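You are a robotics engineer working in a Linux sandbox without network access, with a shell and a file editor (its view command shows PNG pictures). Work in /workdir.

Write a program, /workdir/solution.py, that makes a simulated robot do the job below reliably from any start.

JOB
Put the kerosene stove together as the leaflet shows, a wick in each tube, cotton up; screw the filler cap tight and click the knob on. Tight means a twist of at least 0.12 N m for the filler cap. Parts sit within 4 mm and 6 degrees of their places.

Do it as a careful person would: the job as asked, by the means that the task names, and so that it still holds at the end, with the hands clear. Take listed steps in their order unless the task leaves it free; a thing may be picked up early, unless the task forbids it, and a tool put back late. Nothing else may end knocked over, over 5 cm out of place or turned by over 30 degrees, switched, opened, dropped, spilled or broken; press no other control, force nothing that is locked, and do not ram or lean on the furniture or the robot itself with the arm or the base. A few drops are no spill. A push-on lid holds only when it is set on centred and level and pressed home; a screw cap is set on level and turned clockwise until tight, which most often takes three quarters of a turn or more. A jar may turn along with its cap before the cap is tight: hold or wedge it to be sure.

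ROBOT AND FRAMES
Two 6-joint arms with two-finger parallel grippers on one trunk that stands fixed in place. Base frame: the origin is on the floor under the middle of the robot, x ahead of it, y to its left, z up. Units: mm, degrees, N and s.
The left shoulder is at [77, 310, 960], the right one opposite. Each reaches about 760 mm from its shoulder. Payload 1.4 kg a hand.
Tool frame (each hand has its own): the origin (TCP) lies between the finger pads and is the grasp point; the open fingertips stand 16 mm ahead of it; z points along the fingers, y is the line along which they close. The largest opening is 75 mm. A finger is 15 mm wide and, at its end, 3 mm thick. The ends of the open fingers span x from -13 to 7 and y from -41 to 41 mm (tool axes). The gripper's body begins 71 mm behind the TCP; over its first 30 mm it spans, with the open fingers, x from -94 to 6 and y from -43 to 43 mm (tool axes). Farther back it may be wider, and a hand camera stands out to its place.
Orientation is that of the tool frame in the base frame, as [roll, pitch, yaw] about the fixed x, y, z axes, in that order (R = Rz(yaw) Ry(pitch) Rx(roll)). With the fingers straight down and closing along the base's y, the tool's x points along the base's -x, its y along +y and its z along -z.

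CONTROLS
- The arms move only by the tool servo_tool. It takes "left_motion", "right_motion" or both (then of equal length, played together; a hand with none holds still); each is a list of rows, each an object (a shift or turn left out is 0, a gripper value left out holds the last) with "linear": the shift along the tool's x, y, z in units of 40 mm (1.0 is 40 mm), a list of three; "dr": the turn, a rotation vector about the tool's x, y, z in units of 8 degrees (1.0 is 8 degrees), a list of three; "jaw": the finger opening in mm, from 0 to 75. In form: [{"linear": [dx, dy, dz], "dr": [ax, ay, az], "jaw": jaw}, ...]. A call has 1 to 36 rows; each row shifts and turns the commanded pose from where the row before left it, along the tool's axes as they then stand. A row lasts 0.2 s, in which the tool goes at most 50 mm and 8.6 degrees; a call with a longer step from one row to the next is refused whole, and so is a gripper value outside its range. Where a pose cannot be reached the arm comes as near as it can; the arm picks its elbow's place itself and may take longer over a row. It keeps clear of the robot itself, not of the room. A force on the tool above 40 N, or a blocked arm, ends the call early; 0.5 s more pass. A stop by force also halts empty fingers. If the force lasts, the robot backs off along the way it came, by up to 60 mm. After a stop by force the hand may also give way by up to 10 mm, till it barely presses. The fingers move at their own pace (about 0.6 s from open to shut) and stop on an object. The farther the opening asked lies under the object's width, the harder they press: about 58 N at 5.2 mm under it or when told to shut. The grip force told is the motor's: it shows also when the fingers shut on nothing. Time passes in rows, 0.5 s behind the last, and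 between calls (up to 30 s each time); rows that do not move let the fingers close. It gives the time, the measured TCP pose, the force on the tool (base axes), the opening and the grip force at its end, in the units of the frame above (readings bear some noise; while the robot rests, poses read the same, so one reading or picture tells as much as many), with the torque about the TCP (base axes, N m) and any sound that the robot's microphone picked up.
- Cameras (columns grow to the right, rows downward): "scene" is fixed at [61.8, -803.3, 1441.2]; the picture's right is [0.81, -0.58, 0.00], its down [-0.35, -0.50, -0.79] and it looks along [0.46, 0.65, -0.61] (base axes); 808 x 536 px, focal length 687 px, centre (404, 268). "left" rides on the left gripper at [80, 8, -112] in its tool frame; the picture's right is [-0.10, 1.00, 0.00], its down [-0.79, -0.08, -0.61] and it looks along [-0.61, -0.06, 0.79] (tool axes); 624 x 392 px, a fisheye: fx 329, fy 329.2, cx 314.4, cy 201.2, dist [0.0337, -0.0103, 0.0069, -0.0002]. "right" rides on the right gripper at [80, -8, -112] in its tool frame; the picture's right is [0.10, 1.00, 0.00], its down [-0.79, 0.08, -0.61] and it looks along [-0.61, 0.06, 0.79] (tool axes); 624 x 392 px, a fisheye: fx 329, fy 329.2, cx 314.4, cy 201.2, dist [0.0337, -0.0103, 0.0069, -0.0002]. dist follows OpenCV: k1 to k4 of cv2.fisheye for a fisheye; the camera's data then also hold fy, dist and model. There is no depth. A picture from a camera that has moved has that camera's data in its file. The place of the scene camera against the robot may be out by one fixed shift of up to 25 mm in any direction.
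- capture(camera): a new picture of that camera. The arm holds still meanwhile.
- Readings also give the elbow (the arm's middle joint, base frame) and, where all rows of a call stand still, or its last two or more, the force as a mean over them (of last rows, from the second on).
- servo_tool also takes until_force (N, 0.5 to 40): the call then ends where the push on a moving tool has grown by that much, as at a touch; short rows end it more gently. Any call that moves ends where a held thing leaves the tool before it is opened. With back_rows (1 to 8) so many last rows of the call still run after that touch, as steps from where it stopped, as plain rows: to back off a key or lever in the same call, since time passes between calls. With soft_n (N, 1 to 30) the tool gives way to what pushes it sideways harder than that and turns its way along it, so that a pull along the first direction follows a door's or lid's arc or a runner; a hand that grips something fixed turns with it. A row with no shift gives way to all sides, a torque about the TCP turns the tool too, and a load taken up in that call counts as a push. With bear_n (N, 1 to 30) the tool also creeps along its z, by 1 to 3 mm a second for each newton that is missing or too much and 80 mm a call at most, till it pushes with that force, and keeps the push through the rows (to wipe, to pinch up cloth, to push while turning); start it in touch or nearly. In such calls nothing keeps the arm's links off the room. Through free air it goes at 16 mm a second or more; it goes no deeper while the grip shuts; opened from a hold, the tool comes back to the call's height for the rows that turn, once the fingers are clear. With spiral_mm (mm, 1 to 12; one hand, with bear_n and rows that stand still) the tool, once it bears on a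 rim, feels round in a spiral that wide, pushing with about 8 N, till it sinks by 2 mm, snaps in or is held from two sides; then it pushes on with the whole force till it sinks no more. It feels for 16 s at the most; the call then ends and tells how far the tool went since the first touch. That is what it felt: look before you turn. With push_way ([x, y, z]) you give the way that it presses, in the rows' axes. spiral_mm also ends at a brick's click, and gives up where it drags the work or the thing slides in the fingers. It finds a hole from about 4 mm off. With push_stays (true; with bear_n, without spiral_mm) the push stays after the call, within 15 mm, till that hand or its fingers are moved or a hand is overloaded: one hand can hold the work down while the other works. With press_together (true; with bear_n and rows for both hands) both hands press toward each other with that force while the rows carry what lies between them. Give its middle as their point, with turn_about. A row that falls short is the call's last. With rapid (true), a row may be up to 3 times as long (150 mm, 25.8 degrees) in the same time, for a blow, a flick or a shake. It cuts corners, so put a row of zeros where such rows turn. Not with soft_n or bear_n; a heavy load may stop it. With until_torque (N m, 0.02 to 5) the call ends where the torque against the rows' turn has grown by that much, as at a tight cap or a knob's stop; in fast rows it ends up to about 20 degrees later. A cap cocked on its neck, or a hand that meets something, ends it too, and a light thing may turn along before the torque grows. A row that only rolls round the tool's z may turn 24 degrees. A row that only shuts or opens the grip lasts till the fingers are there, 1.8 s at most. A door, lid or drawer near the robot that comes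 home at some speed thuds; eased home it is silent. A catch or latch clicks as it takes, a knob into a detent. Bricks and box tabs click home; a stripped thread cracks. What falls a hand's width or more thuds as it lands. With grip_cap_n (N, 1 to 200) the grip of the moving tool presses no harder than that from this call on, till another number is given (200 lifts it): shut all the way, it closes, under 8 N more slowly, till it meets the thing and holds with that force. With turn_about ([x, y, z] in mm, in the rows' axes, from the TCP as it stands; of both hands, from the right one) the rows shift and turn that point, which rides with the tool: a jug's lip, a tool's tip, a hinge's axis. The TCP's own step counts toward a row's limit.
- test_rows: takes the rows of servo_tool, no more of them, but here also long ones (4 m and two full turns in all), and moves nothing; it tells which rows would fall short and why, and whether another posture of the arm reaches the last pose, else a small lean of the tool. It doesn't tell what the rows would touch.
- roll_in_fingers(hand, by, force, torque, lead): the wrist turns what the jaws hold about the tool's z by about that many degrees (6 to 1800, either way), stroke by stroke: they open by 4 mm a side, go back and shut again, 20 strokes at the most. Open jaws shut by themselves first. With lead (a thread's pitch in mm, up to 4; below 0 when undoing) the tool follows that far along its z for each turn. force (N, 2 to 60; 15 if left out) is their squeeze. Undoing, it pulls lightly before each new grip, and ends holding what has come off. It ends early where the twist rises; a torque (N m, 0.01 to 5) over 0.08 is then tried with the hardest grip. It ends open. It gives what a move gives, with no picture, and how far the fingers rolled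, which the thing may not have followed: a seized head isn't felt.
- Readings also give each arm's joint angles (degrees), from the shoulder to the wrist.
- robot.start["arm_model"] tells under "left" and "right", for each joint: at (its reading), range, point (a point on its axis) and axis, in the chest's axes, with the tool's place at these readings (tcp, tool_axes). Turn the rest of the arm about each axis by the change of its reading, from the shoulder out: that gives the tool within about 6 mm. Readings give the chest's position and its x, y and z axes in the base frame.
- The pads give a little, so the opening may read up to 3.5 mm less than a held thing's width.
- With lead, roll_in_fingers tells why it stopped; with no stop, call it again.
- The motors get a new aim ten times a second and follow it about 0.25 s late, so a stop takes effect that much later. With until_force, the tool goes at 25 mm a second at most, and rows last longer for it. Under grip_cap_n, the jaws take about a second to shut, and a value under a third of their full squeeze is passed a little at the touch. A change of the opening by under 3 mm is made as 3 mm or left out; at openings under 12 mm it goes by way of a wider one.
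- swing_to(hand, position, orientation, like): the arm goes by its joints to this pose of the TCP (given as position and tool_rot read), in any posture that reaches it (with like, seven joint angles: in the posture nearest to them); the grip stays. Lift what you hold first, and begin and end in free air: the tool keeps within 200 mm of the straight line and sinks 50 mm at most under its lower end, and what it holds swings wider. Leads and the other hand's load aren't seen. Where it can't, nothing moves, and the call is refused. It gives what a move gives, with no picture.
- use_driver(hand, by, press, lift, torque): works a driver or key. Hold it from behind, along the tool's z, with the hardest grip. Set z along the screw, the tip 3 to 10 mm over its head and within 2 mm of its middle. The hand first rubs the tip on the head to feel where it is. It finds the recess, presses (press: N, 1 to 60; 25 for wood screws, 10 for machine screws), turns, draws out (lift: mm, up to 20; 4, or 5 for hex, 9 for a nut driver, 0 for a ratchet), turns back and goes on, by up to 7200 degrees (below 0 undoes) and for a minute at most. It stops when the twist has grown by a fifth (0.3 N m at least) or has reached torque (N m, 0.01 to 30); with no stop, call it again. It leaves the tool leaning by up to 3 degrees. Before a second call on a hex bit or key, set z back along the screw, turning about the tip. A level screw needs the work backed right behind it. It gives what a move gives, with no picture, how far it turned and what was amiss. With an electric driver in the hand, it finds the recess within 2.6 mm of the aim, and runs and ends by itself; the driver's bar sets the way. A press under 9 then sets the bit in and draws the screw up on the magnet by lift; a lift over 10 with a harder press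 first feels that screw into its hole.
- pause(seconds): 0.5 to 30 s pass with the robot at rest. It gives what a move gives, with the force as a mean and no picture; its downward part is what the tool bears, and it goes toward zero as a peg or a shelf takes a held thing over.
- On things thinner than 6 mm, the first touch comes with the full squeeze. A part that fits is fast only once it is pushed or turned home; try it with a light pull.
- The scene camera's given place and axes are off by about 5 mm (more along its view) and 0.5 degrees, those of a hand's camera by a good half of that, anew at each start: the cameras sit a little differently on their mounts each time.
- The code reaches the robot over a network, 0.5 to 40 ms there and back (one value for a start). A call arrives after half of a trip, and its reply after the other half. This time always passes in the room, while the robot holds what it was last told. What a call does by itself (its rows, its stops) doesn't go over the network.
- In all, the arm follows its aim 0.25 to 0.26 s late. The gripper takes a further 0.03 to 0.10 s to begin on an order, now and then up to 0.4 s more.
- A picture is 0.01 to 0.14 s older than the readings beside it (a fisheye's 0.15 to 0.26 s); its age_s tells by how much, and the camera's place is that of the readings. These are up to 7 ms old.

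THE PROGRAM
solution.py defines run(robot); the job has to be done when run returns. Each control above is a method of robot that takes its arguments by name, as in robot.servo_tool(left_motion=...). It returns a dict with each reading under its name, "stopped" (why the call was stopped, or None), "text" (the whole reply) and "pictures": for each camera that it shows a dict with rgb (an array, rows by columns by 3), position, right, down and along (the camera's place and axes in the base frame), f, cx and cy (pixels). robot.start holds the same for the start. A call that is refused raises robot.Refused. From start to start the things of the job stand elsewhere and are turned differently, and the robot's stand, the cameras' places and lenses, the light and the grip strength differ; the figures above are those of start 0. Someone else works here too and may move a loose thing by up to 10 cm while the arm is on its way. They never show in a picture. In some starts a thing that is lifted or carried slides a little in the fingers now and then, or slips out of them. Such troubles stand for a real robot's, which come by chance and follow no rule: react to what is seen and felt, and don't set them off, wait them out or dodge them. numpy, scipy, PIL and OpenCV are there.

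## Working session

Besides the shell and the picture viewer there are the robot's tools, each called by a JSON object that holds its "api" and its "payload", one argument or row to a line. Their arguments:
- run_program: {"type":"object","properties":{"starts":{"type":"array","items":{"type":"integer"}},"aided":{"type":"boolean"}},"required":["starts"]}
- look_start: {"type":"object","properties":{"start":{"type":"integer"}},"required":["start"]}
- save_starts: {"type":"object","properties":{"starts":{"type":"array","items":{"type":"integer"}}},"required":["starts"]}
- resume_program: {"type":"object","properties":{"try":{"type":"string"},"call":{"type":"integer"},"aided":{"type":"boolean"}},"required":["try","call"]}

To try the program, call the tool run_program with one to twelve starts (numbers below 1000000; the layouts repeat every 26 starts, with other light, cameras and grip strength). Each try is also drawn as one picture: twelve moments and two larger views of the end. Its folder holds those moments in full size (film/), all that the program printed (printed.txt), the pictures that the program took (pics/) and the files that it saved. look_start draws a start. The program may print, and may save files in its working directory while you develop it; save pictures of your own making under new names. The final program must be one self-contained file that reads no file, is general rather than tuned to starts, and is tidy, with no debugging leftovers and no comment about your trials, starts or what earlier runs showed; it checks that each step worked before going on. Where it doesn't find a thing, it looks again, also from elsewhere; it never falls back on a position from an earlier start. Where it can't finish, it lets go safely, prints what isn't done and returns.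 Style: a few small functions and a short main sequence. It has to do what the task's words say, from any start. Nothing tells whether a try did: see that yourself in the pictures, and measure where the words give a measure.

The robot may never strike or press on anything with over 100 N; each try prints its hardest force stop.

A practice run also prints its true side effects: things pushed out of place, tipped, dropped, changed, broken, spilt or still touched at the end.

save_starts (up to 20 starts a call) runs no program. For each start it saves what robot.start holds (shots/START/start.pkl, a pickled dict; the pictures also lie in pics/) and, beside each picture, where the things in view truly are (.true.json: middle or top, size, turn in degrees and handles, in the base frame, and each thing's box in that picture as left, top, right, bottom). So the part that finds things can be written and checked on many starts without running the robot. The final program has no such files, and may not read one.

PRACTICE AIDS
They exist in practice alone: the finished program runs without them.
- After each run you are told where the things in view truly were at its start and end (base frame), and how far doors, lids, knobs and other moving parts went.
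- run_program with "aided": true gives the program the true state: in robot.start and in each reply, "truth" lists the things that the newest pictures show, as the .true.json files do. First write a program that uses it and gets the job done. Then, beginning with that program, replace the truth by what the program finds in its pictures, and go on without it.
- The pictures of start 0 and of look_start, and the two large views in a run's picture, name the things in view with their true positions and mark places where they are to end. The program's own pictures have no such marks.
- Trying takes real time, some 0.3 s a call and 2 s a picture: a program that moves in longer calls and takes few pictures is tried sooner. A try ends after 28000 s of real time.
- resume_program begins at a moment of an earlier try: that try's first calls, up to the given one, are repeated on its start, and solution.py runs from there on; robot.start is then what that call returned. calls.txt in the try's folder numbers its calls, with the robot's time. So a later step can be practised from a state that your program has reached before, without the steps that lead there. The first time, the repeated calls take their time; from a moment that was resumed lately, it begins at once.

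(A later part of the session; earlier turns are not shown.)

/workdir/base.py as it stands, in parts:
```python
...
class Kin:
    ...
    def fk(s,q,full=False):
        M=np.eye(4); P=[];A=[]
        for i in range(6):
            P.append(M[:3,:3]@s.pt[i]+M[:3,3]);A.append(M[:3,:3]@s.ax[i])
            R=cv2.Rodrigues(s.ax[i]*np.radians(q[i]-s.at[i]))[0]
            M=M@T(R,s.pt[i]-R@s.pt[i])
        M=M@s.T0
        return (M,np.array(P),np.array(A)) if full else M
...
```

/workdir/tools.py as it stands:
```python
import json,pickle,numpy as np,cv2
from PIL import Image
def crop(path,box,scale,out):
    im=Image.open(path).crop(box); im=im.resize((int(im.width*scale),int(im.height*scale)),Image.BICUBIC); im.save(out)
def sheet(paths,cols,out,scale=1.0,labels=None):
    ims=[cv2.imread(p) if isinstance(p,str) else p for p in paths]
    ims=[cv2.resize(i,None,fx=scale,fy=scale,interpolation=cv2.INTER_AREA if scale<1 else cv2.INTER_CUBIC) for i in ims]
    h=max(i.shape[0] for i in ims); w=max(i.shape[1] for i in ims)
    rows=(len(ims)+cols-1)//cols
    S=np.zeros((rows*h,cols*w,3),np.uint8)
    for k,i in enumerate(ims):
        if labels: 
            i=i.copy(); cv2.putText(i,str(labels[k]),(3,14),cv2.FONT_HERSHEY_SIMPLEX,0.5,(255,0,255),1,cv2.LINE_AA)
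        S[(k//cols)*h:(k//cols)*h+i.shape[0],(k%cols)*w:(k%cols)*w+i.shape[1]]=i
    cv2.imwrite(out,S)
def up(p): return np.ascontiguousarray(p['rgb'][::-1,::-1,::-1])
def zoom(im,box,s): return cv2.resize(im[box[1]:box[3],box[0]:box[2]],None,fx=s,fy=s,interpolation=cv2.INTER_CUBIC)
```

```bash
cd /workdir && cat > t8.py <<'E'
from tools import *
L=pickle.load(open('runs/005_start24/log.pkl','rb'))
sheet([up(L[i]) for i in (18,19,33,34,35,36)],2,'v/a.png',1.5,labels=(18,19,33,34,35,36))
E
python3 t8.py
```

```text
(no output)
```

View /workdir/v/a.png

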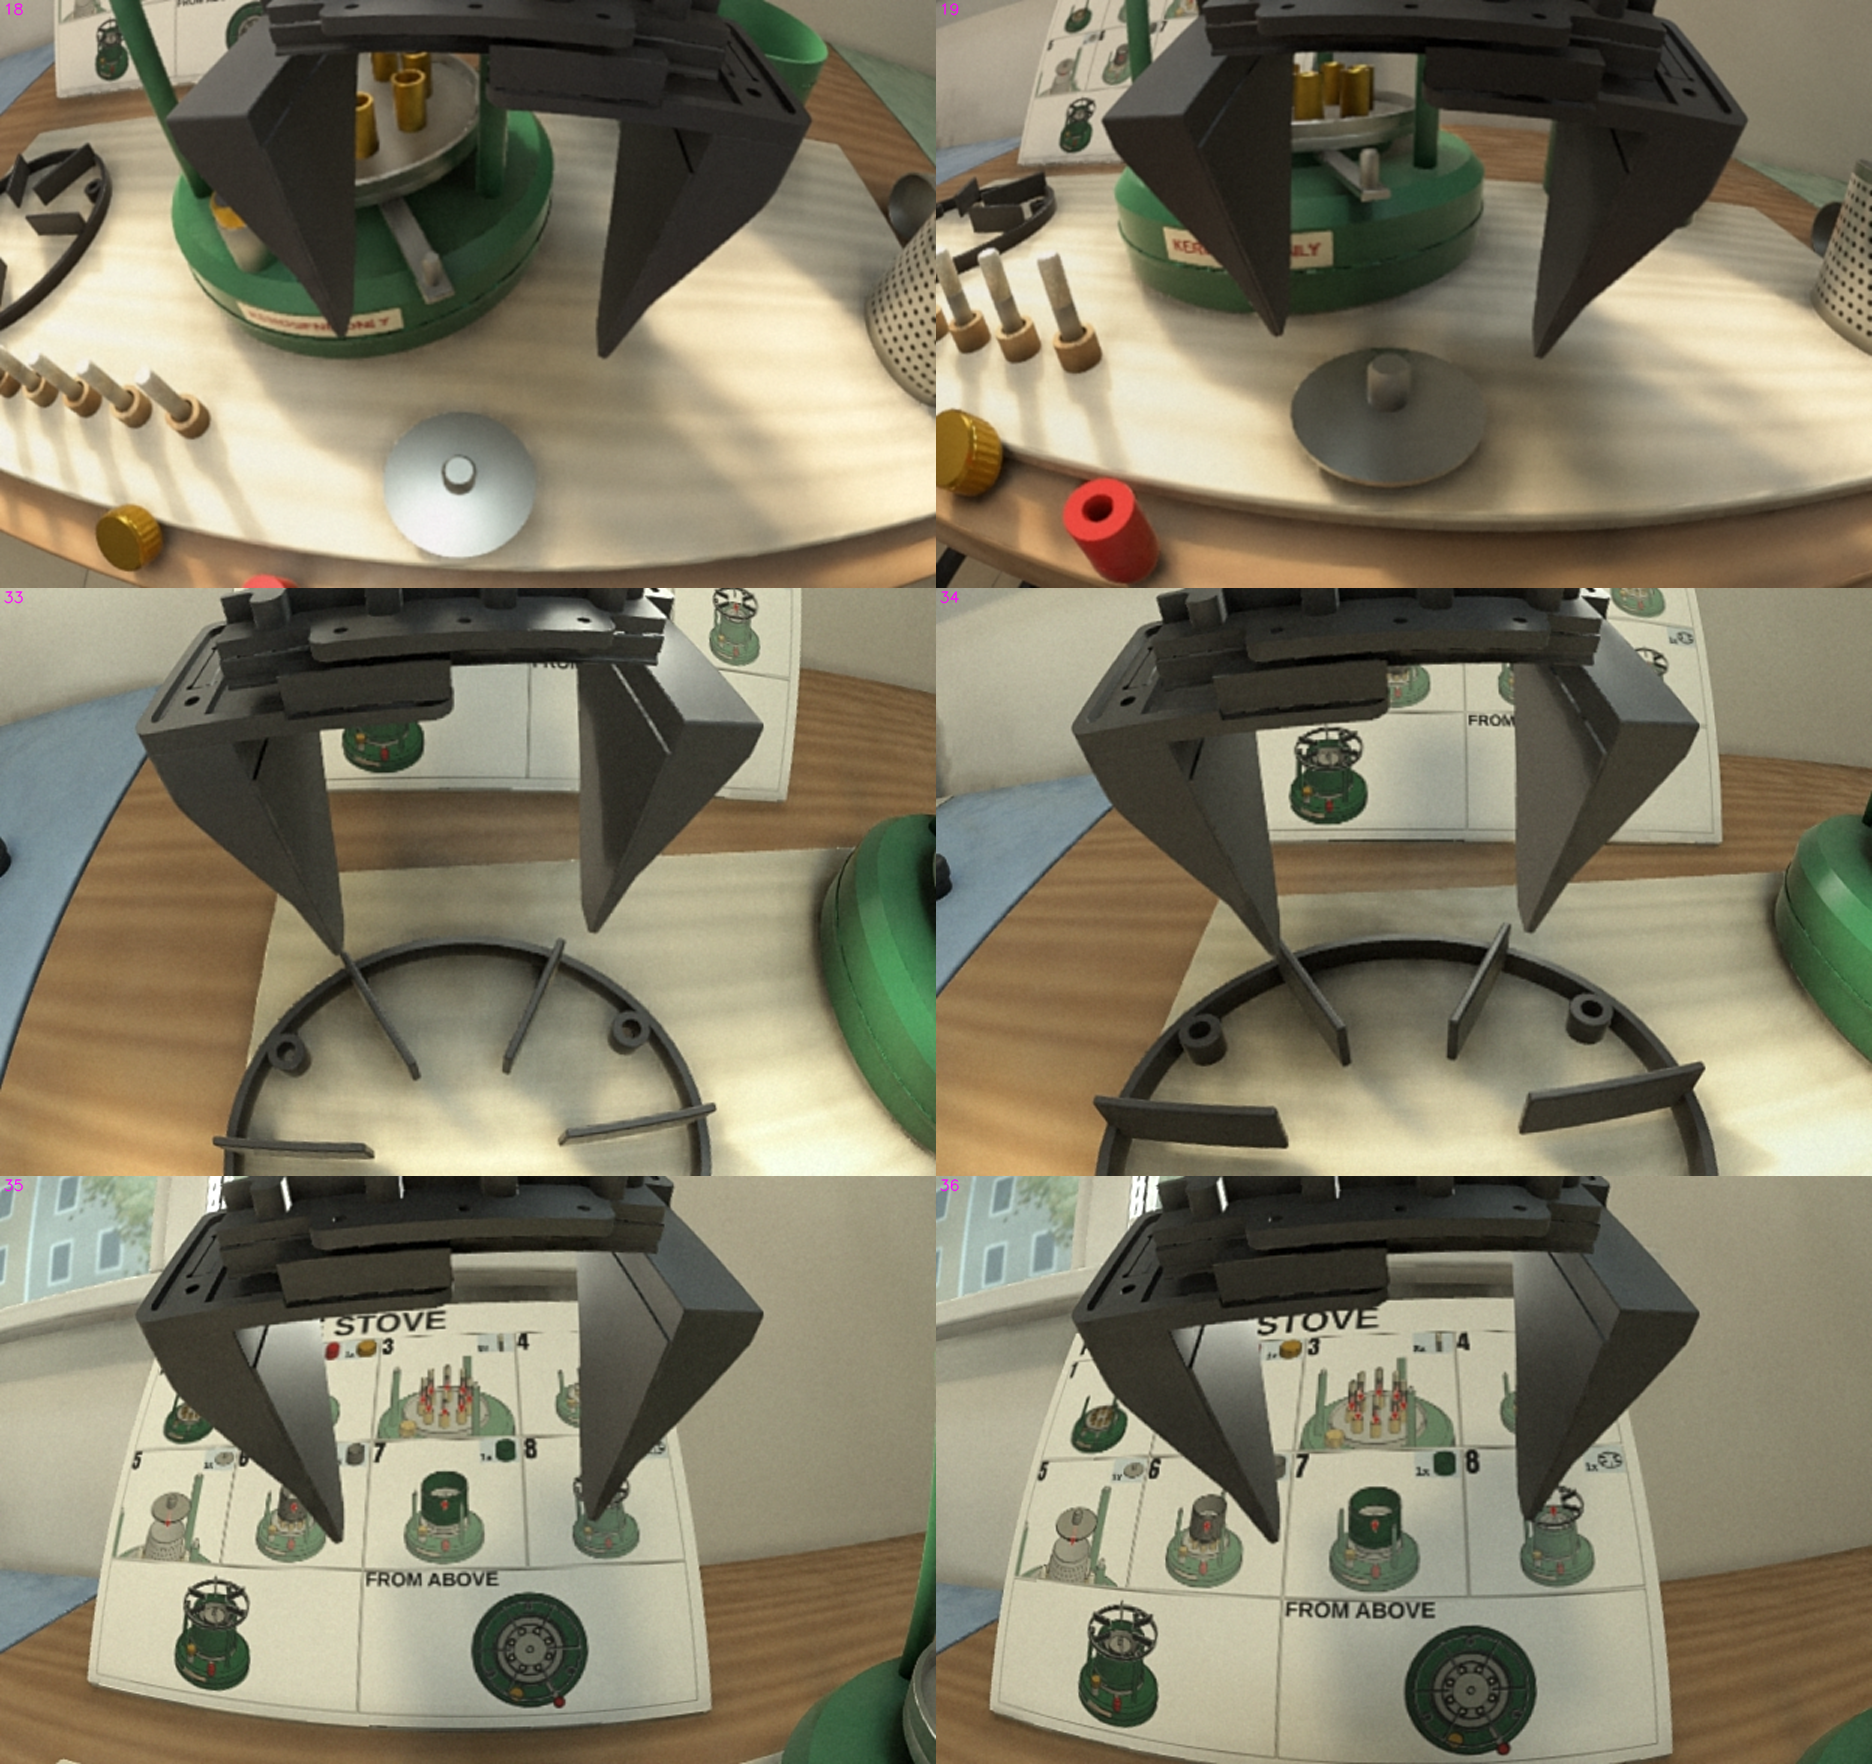

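```bash
cd /workdir && cat > t9.py <<'E'
from base import *
np.set_printoptions(precision=2,suppress=True,linewidth=150)
for s in (0,1,7):
  st=pickle.load(open(f'shots/{s}/start.pkl','rb'))
  for h in ('left','right'):
    k=Kin(st,h); M,P,A=k.fk([0,0,90,0,90,0],True)
    if s==0: print(h,st['arm_model'][h]['point'][:2],k.rng.tolist());print(np.c_[P,A]);print(M)
    else: print(s,h,P[0],P[1],M[:3,3])
print(st.keys()); print(st['pictures']['left'].keys())
print(st['text'][:1500])
E
python3 t9.py; cat runs/006_start8/printed.txt | head -30; head -8 runs/006_start8/calls.txt | cut -c1-400; ls runs/006_start8
```

```text
left [[60.0, 300.0, -40.9], [77.3, 310.0, 0.0]] [[-148.0, 173.0], [-88.0, 118.0], [2.0, 175.0], [-88.0, 88.0], [2.0, 178.0], [-118.0, 118.0]]
[[  60.    300.    919.      0.      0.     -1.  ]
 [  79.98  300.01  959.9    -0.      1.      0.  ]
 [  80.07  299.97 1223.88   -0.      1.     -0.  ]
 [ 325.04  300.   1283.88   -0.      1.      0.  ]
 [ 399.01  300.   1323.37    0.      0.      1.  ]
 [ 434.34  299.99 1283.9    -1.      0.      0.  ]]
[[  -0.      0.      1.    565.36]
 [   0.      1.     -0.    299.94]
 [  -1.      0.     -0.   1239.83]
 [   0.      0.      0.      1.  ]]
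right [[60.0, -300.0, -40.9], [75.4, -287.2, 0.0]] [[-148.0, 173.0], [-88.0, 118.0], [2.0, 175.0], [-88.0, 88.0], [2.0, 178.0], [-118.0, 118.0]]
[[  60.   -300.    919.      0.      0.      1.  ]
 [  80.02 -299.99  959.9    -0.      1.      0.  ]
 [  80.03 -300.01 1223.86   -0.      1.     -0.  ]
 [ 325.1  -299.97 1283.82   -0.      1.     -0.  ]
 [ 399.1  -299.99 1323.25   -0.     -0.     -1.  ]
 [ 434.4  -300.02 1283.68    1.     -0.     -0.  ]]
[[  -0.      0.      1.    565.35]
 [   0.      1.     -0.   -299.93]
 [  -1.      0.     -0.   1239.72]
 [   0.      0.      0.      1.  ]]
1 left [ 60.2 300.  919.2] [ 80.22 299.98 960.1 ] [ 565.53  300.03 1240.06]
1 right [  60.2 -300.   919.2] [  80.16 -300.    960.1 ] [ 565.59 -300.   1240.07]
7 left [ 59.9 299.9 919.1] [ 79.94 299.9  960.  ] [ 565.26  299.86 1240.  ]
7 right [  59.9 -300.1  919.1] [  79.94 -300.04  960.  ] [ 565.2  -300.08 1239.84]
dict_keys(['stopped', 'text', 'clock', 'left_position', 'left_tool_rot', 'left_force', 'left_wrist_torque', 'left_gripper_width', 'left_finger_force', 'left_joint angles', 'left_elbow', 'right_position', 'right_tool_rot', 'right_force', 'right_wrist_torque', 'right_gripper_width', 'right_finger_force', 'right_joint angles', 'right_elbow', 'chest position', 'chest axes', 'pictures', 'arm_model'])
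dict_keys(['position', 'right', 'down', 'along', 'f', 'cx', 'cy', 'fy', 'dist', 'model', 'age_s', 'rgb'])
clock: 0.0
left_position: [292.0, 161.1, 997.2]
left_tool_rot: [-179.9, 0.1, 179.8]
left_force: [0.0, 0.0, -0.2]
left_wrist_torque: [0.0, 0.05, 0.02]
left_gripper_width: 74.9
left_finger_force: 0.0
left_joint angles: [26.7, 8.0, 0.0, 92.1, 79.8, 89.9, 26.5]
left_elbow: [110.9, 273.9, 1220.9]
right_position: [261.3, -81.5, 996.9]
right_tool_rot: [180.0, 0.2, -179.8]
right_force: [0.4, -0.7, 0.1]
right_wrist_torque: [0.01, 0.01, -0.02]
right_gripper_width: 74.9
right_finger_force: 0.0
right_joint angles: [41.8, 12.4, 0.0, 87.0, 80.5, 90.2, 41.6]
right_elbow: [117.0, -249.0, 1218.0]
chest position: [-0.1, -0.1, 960.0]
chest axes: [[1.0, 0.0, 0.0], [0.0, 1.0, 0.0], [0.0, 0.0, 1.0]]
[485. -30. 752.]
1 3.2 s servo_tool
2 5.3 s servo_tool
3 8.6 s servo_tool
4 10.2 s servo_tool
5 10.2 s capture
6 11.9 s servo_tool
7 11.9 s capture
8 13.7 s servo_tool
calls.txt
film
film.png
log.pkl
pics
printed.txt
solution.py
```

```bash
cd /workdir && cat t4.py t5.py && cat > t8.py <<'E'
from tools import *
L=pickle.load(open('runs/006_start8/log.pkl','rb'))
sheet([up(L[i]) for i in (-3,-2,-1,0)],2,'v/a.png',1.3)
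E
python3 t8.py
```

```text
from geo0 import *
from tools import *
np.set_printoptions(precision=2,suppress=True,linewidth=150)
G.update(pr=72.5,lz0=66,lz1=69,cupr=6.5)
ims=[]
for run,i,S,st,b in (('005_start24',10,[485,-80,752],24,(150,150,470,392)),('005_start24',11,[485,-80,752],24,(150,150,470,392)),('005_start24',8,[485,-80,752],24,(150,140,470,382)),('006_start8',110,[485,-30,752],8,(90,150,410,392))):
    p=pickle.load(open(f'runs/{run}/log.pkl','rb'))[i];tr=json.load(open(f'shots/{st}/pics/000_scene.true.json'))['things']
    shapes,W=scene_of(p,S,tr); C=cam_pose(p); M=inv(p['read'])@C
    def poses(x):
        Ci=inv(C@twist(x[:6]*[8,8,8,2,2,2])); H=hand_poses(inv(M@T(None,x[6:9]*3)),p['jaw'])
        return [Ci@w if w is not None else H[k-2] for k,w in enumerate(W)]
    t=time.time(); x,cov,c=fit(p,shapes,poses,9,[0,1,2,3]); print(time.time()-t,x,len(c['uv']),c['good'].mean())
    ims.append(draw(p,c,3,b))
sheet(ims,2,'v/c.png')
from geo0 import *
from tools import *
np.set_printoptions(precision=2,suppress=True,linewidth=170)
L=pickle.load(open('runs/006_start8/log.pkl','rb')); S=[485,-30,752]
st=pickle.load(open('shots/8/start.pkl','rb'))
tr=json.load(open('shots/8/pics/000_scene.true.json'))['things']
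ME={'right':twist(np.array([.74,-.13,3.69,.17,.26,.01])),'left':twist(np.array([-.99,1.19,-2.78,.26,-.27,-.04]))}
out=[]
for i,p in enumerate(L[:-3]):
    shapes,W=scene_of(p,S,tr); C=cam_pose(p); M=inv(p['read'])@C@ME[p['h']]; K=Kin(st,p['h'])
    H=hand_poses(inv(M),p['jaw'])
    cam=lambda x:C@twist(x[:6]*[8,8,8,2,2,2])
    def poses(x):
        Ci=inv(cam(x)); return [Ci@w if w is not None else H[k-2] for k,w in enumerate(W)]
    x,cov,c=fit(p,shapes,poses,6,[0,1])
    Tt=cam(x)@inv(M); F=K.fk(p['q'])
    q0,_=K.ik(p['read'],p['q']); q1,_=K.ik(Tt,q0); qc,_=K.ik(p['cmd'],q0)
    out.append(dict(h=p['h'],tag=p['tag'],q=p['q'],q0=q0,q1=q1,qc=qc,true=Tt,read=p['read'],cmd=p['cmd'],good=c['good'].mean(),cam=cam(x)))
    if p['tag']!='rand' or i%3==0: print(i,p['tag'].ljust(6),f"{c['good'].mean():.2f} fk{np.linalg.norm(F[:3,3]-p['read'][:3,3]):.1f}",'dq',q1-q0,'dp',(Tt-p['read'])[:3,3].round(1),'rd-cmd',q0-qc)
pickle.dump(out,open('err8.pkl','wb'))
```

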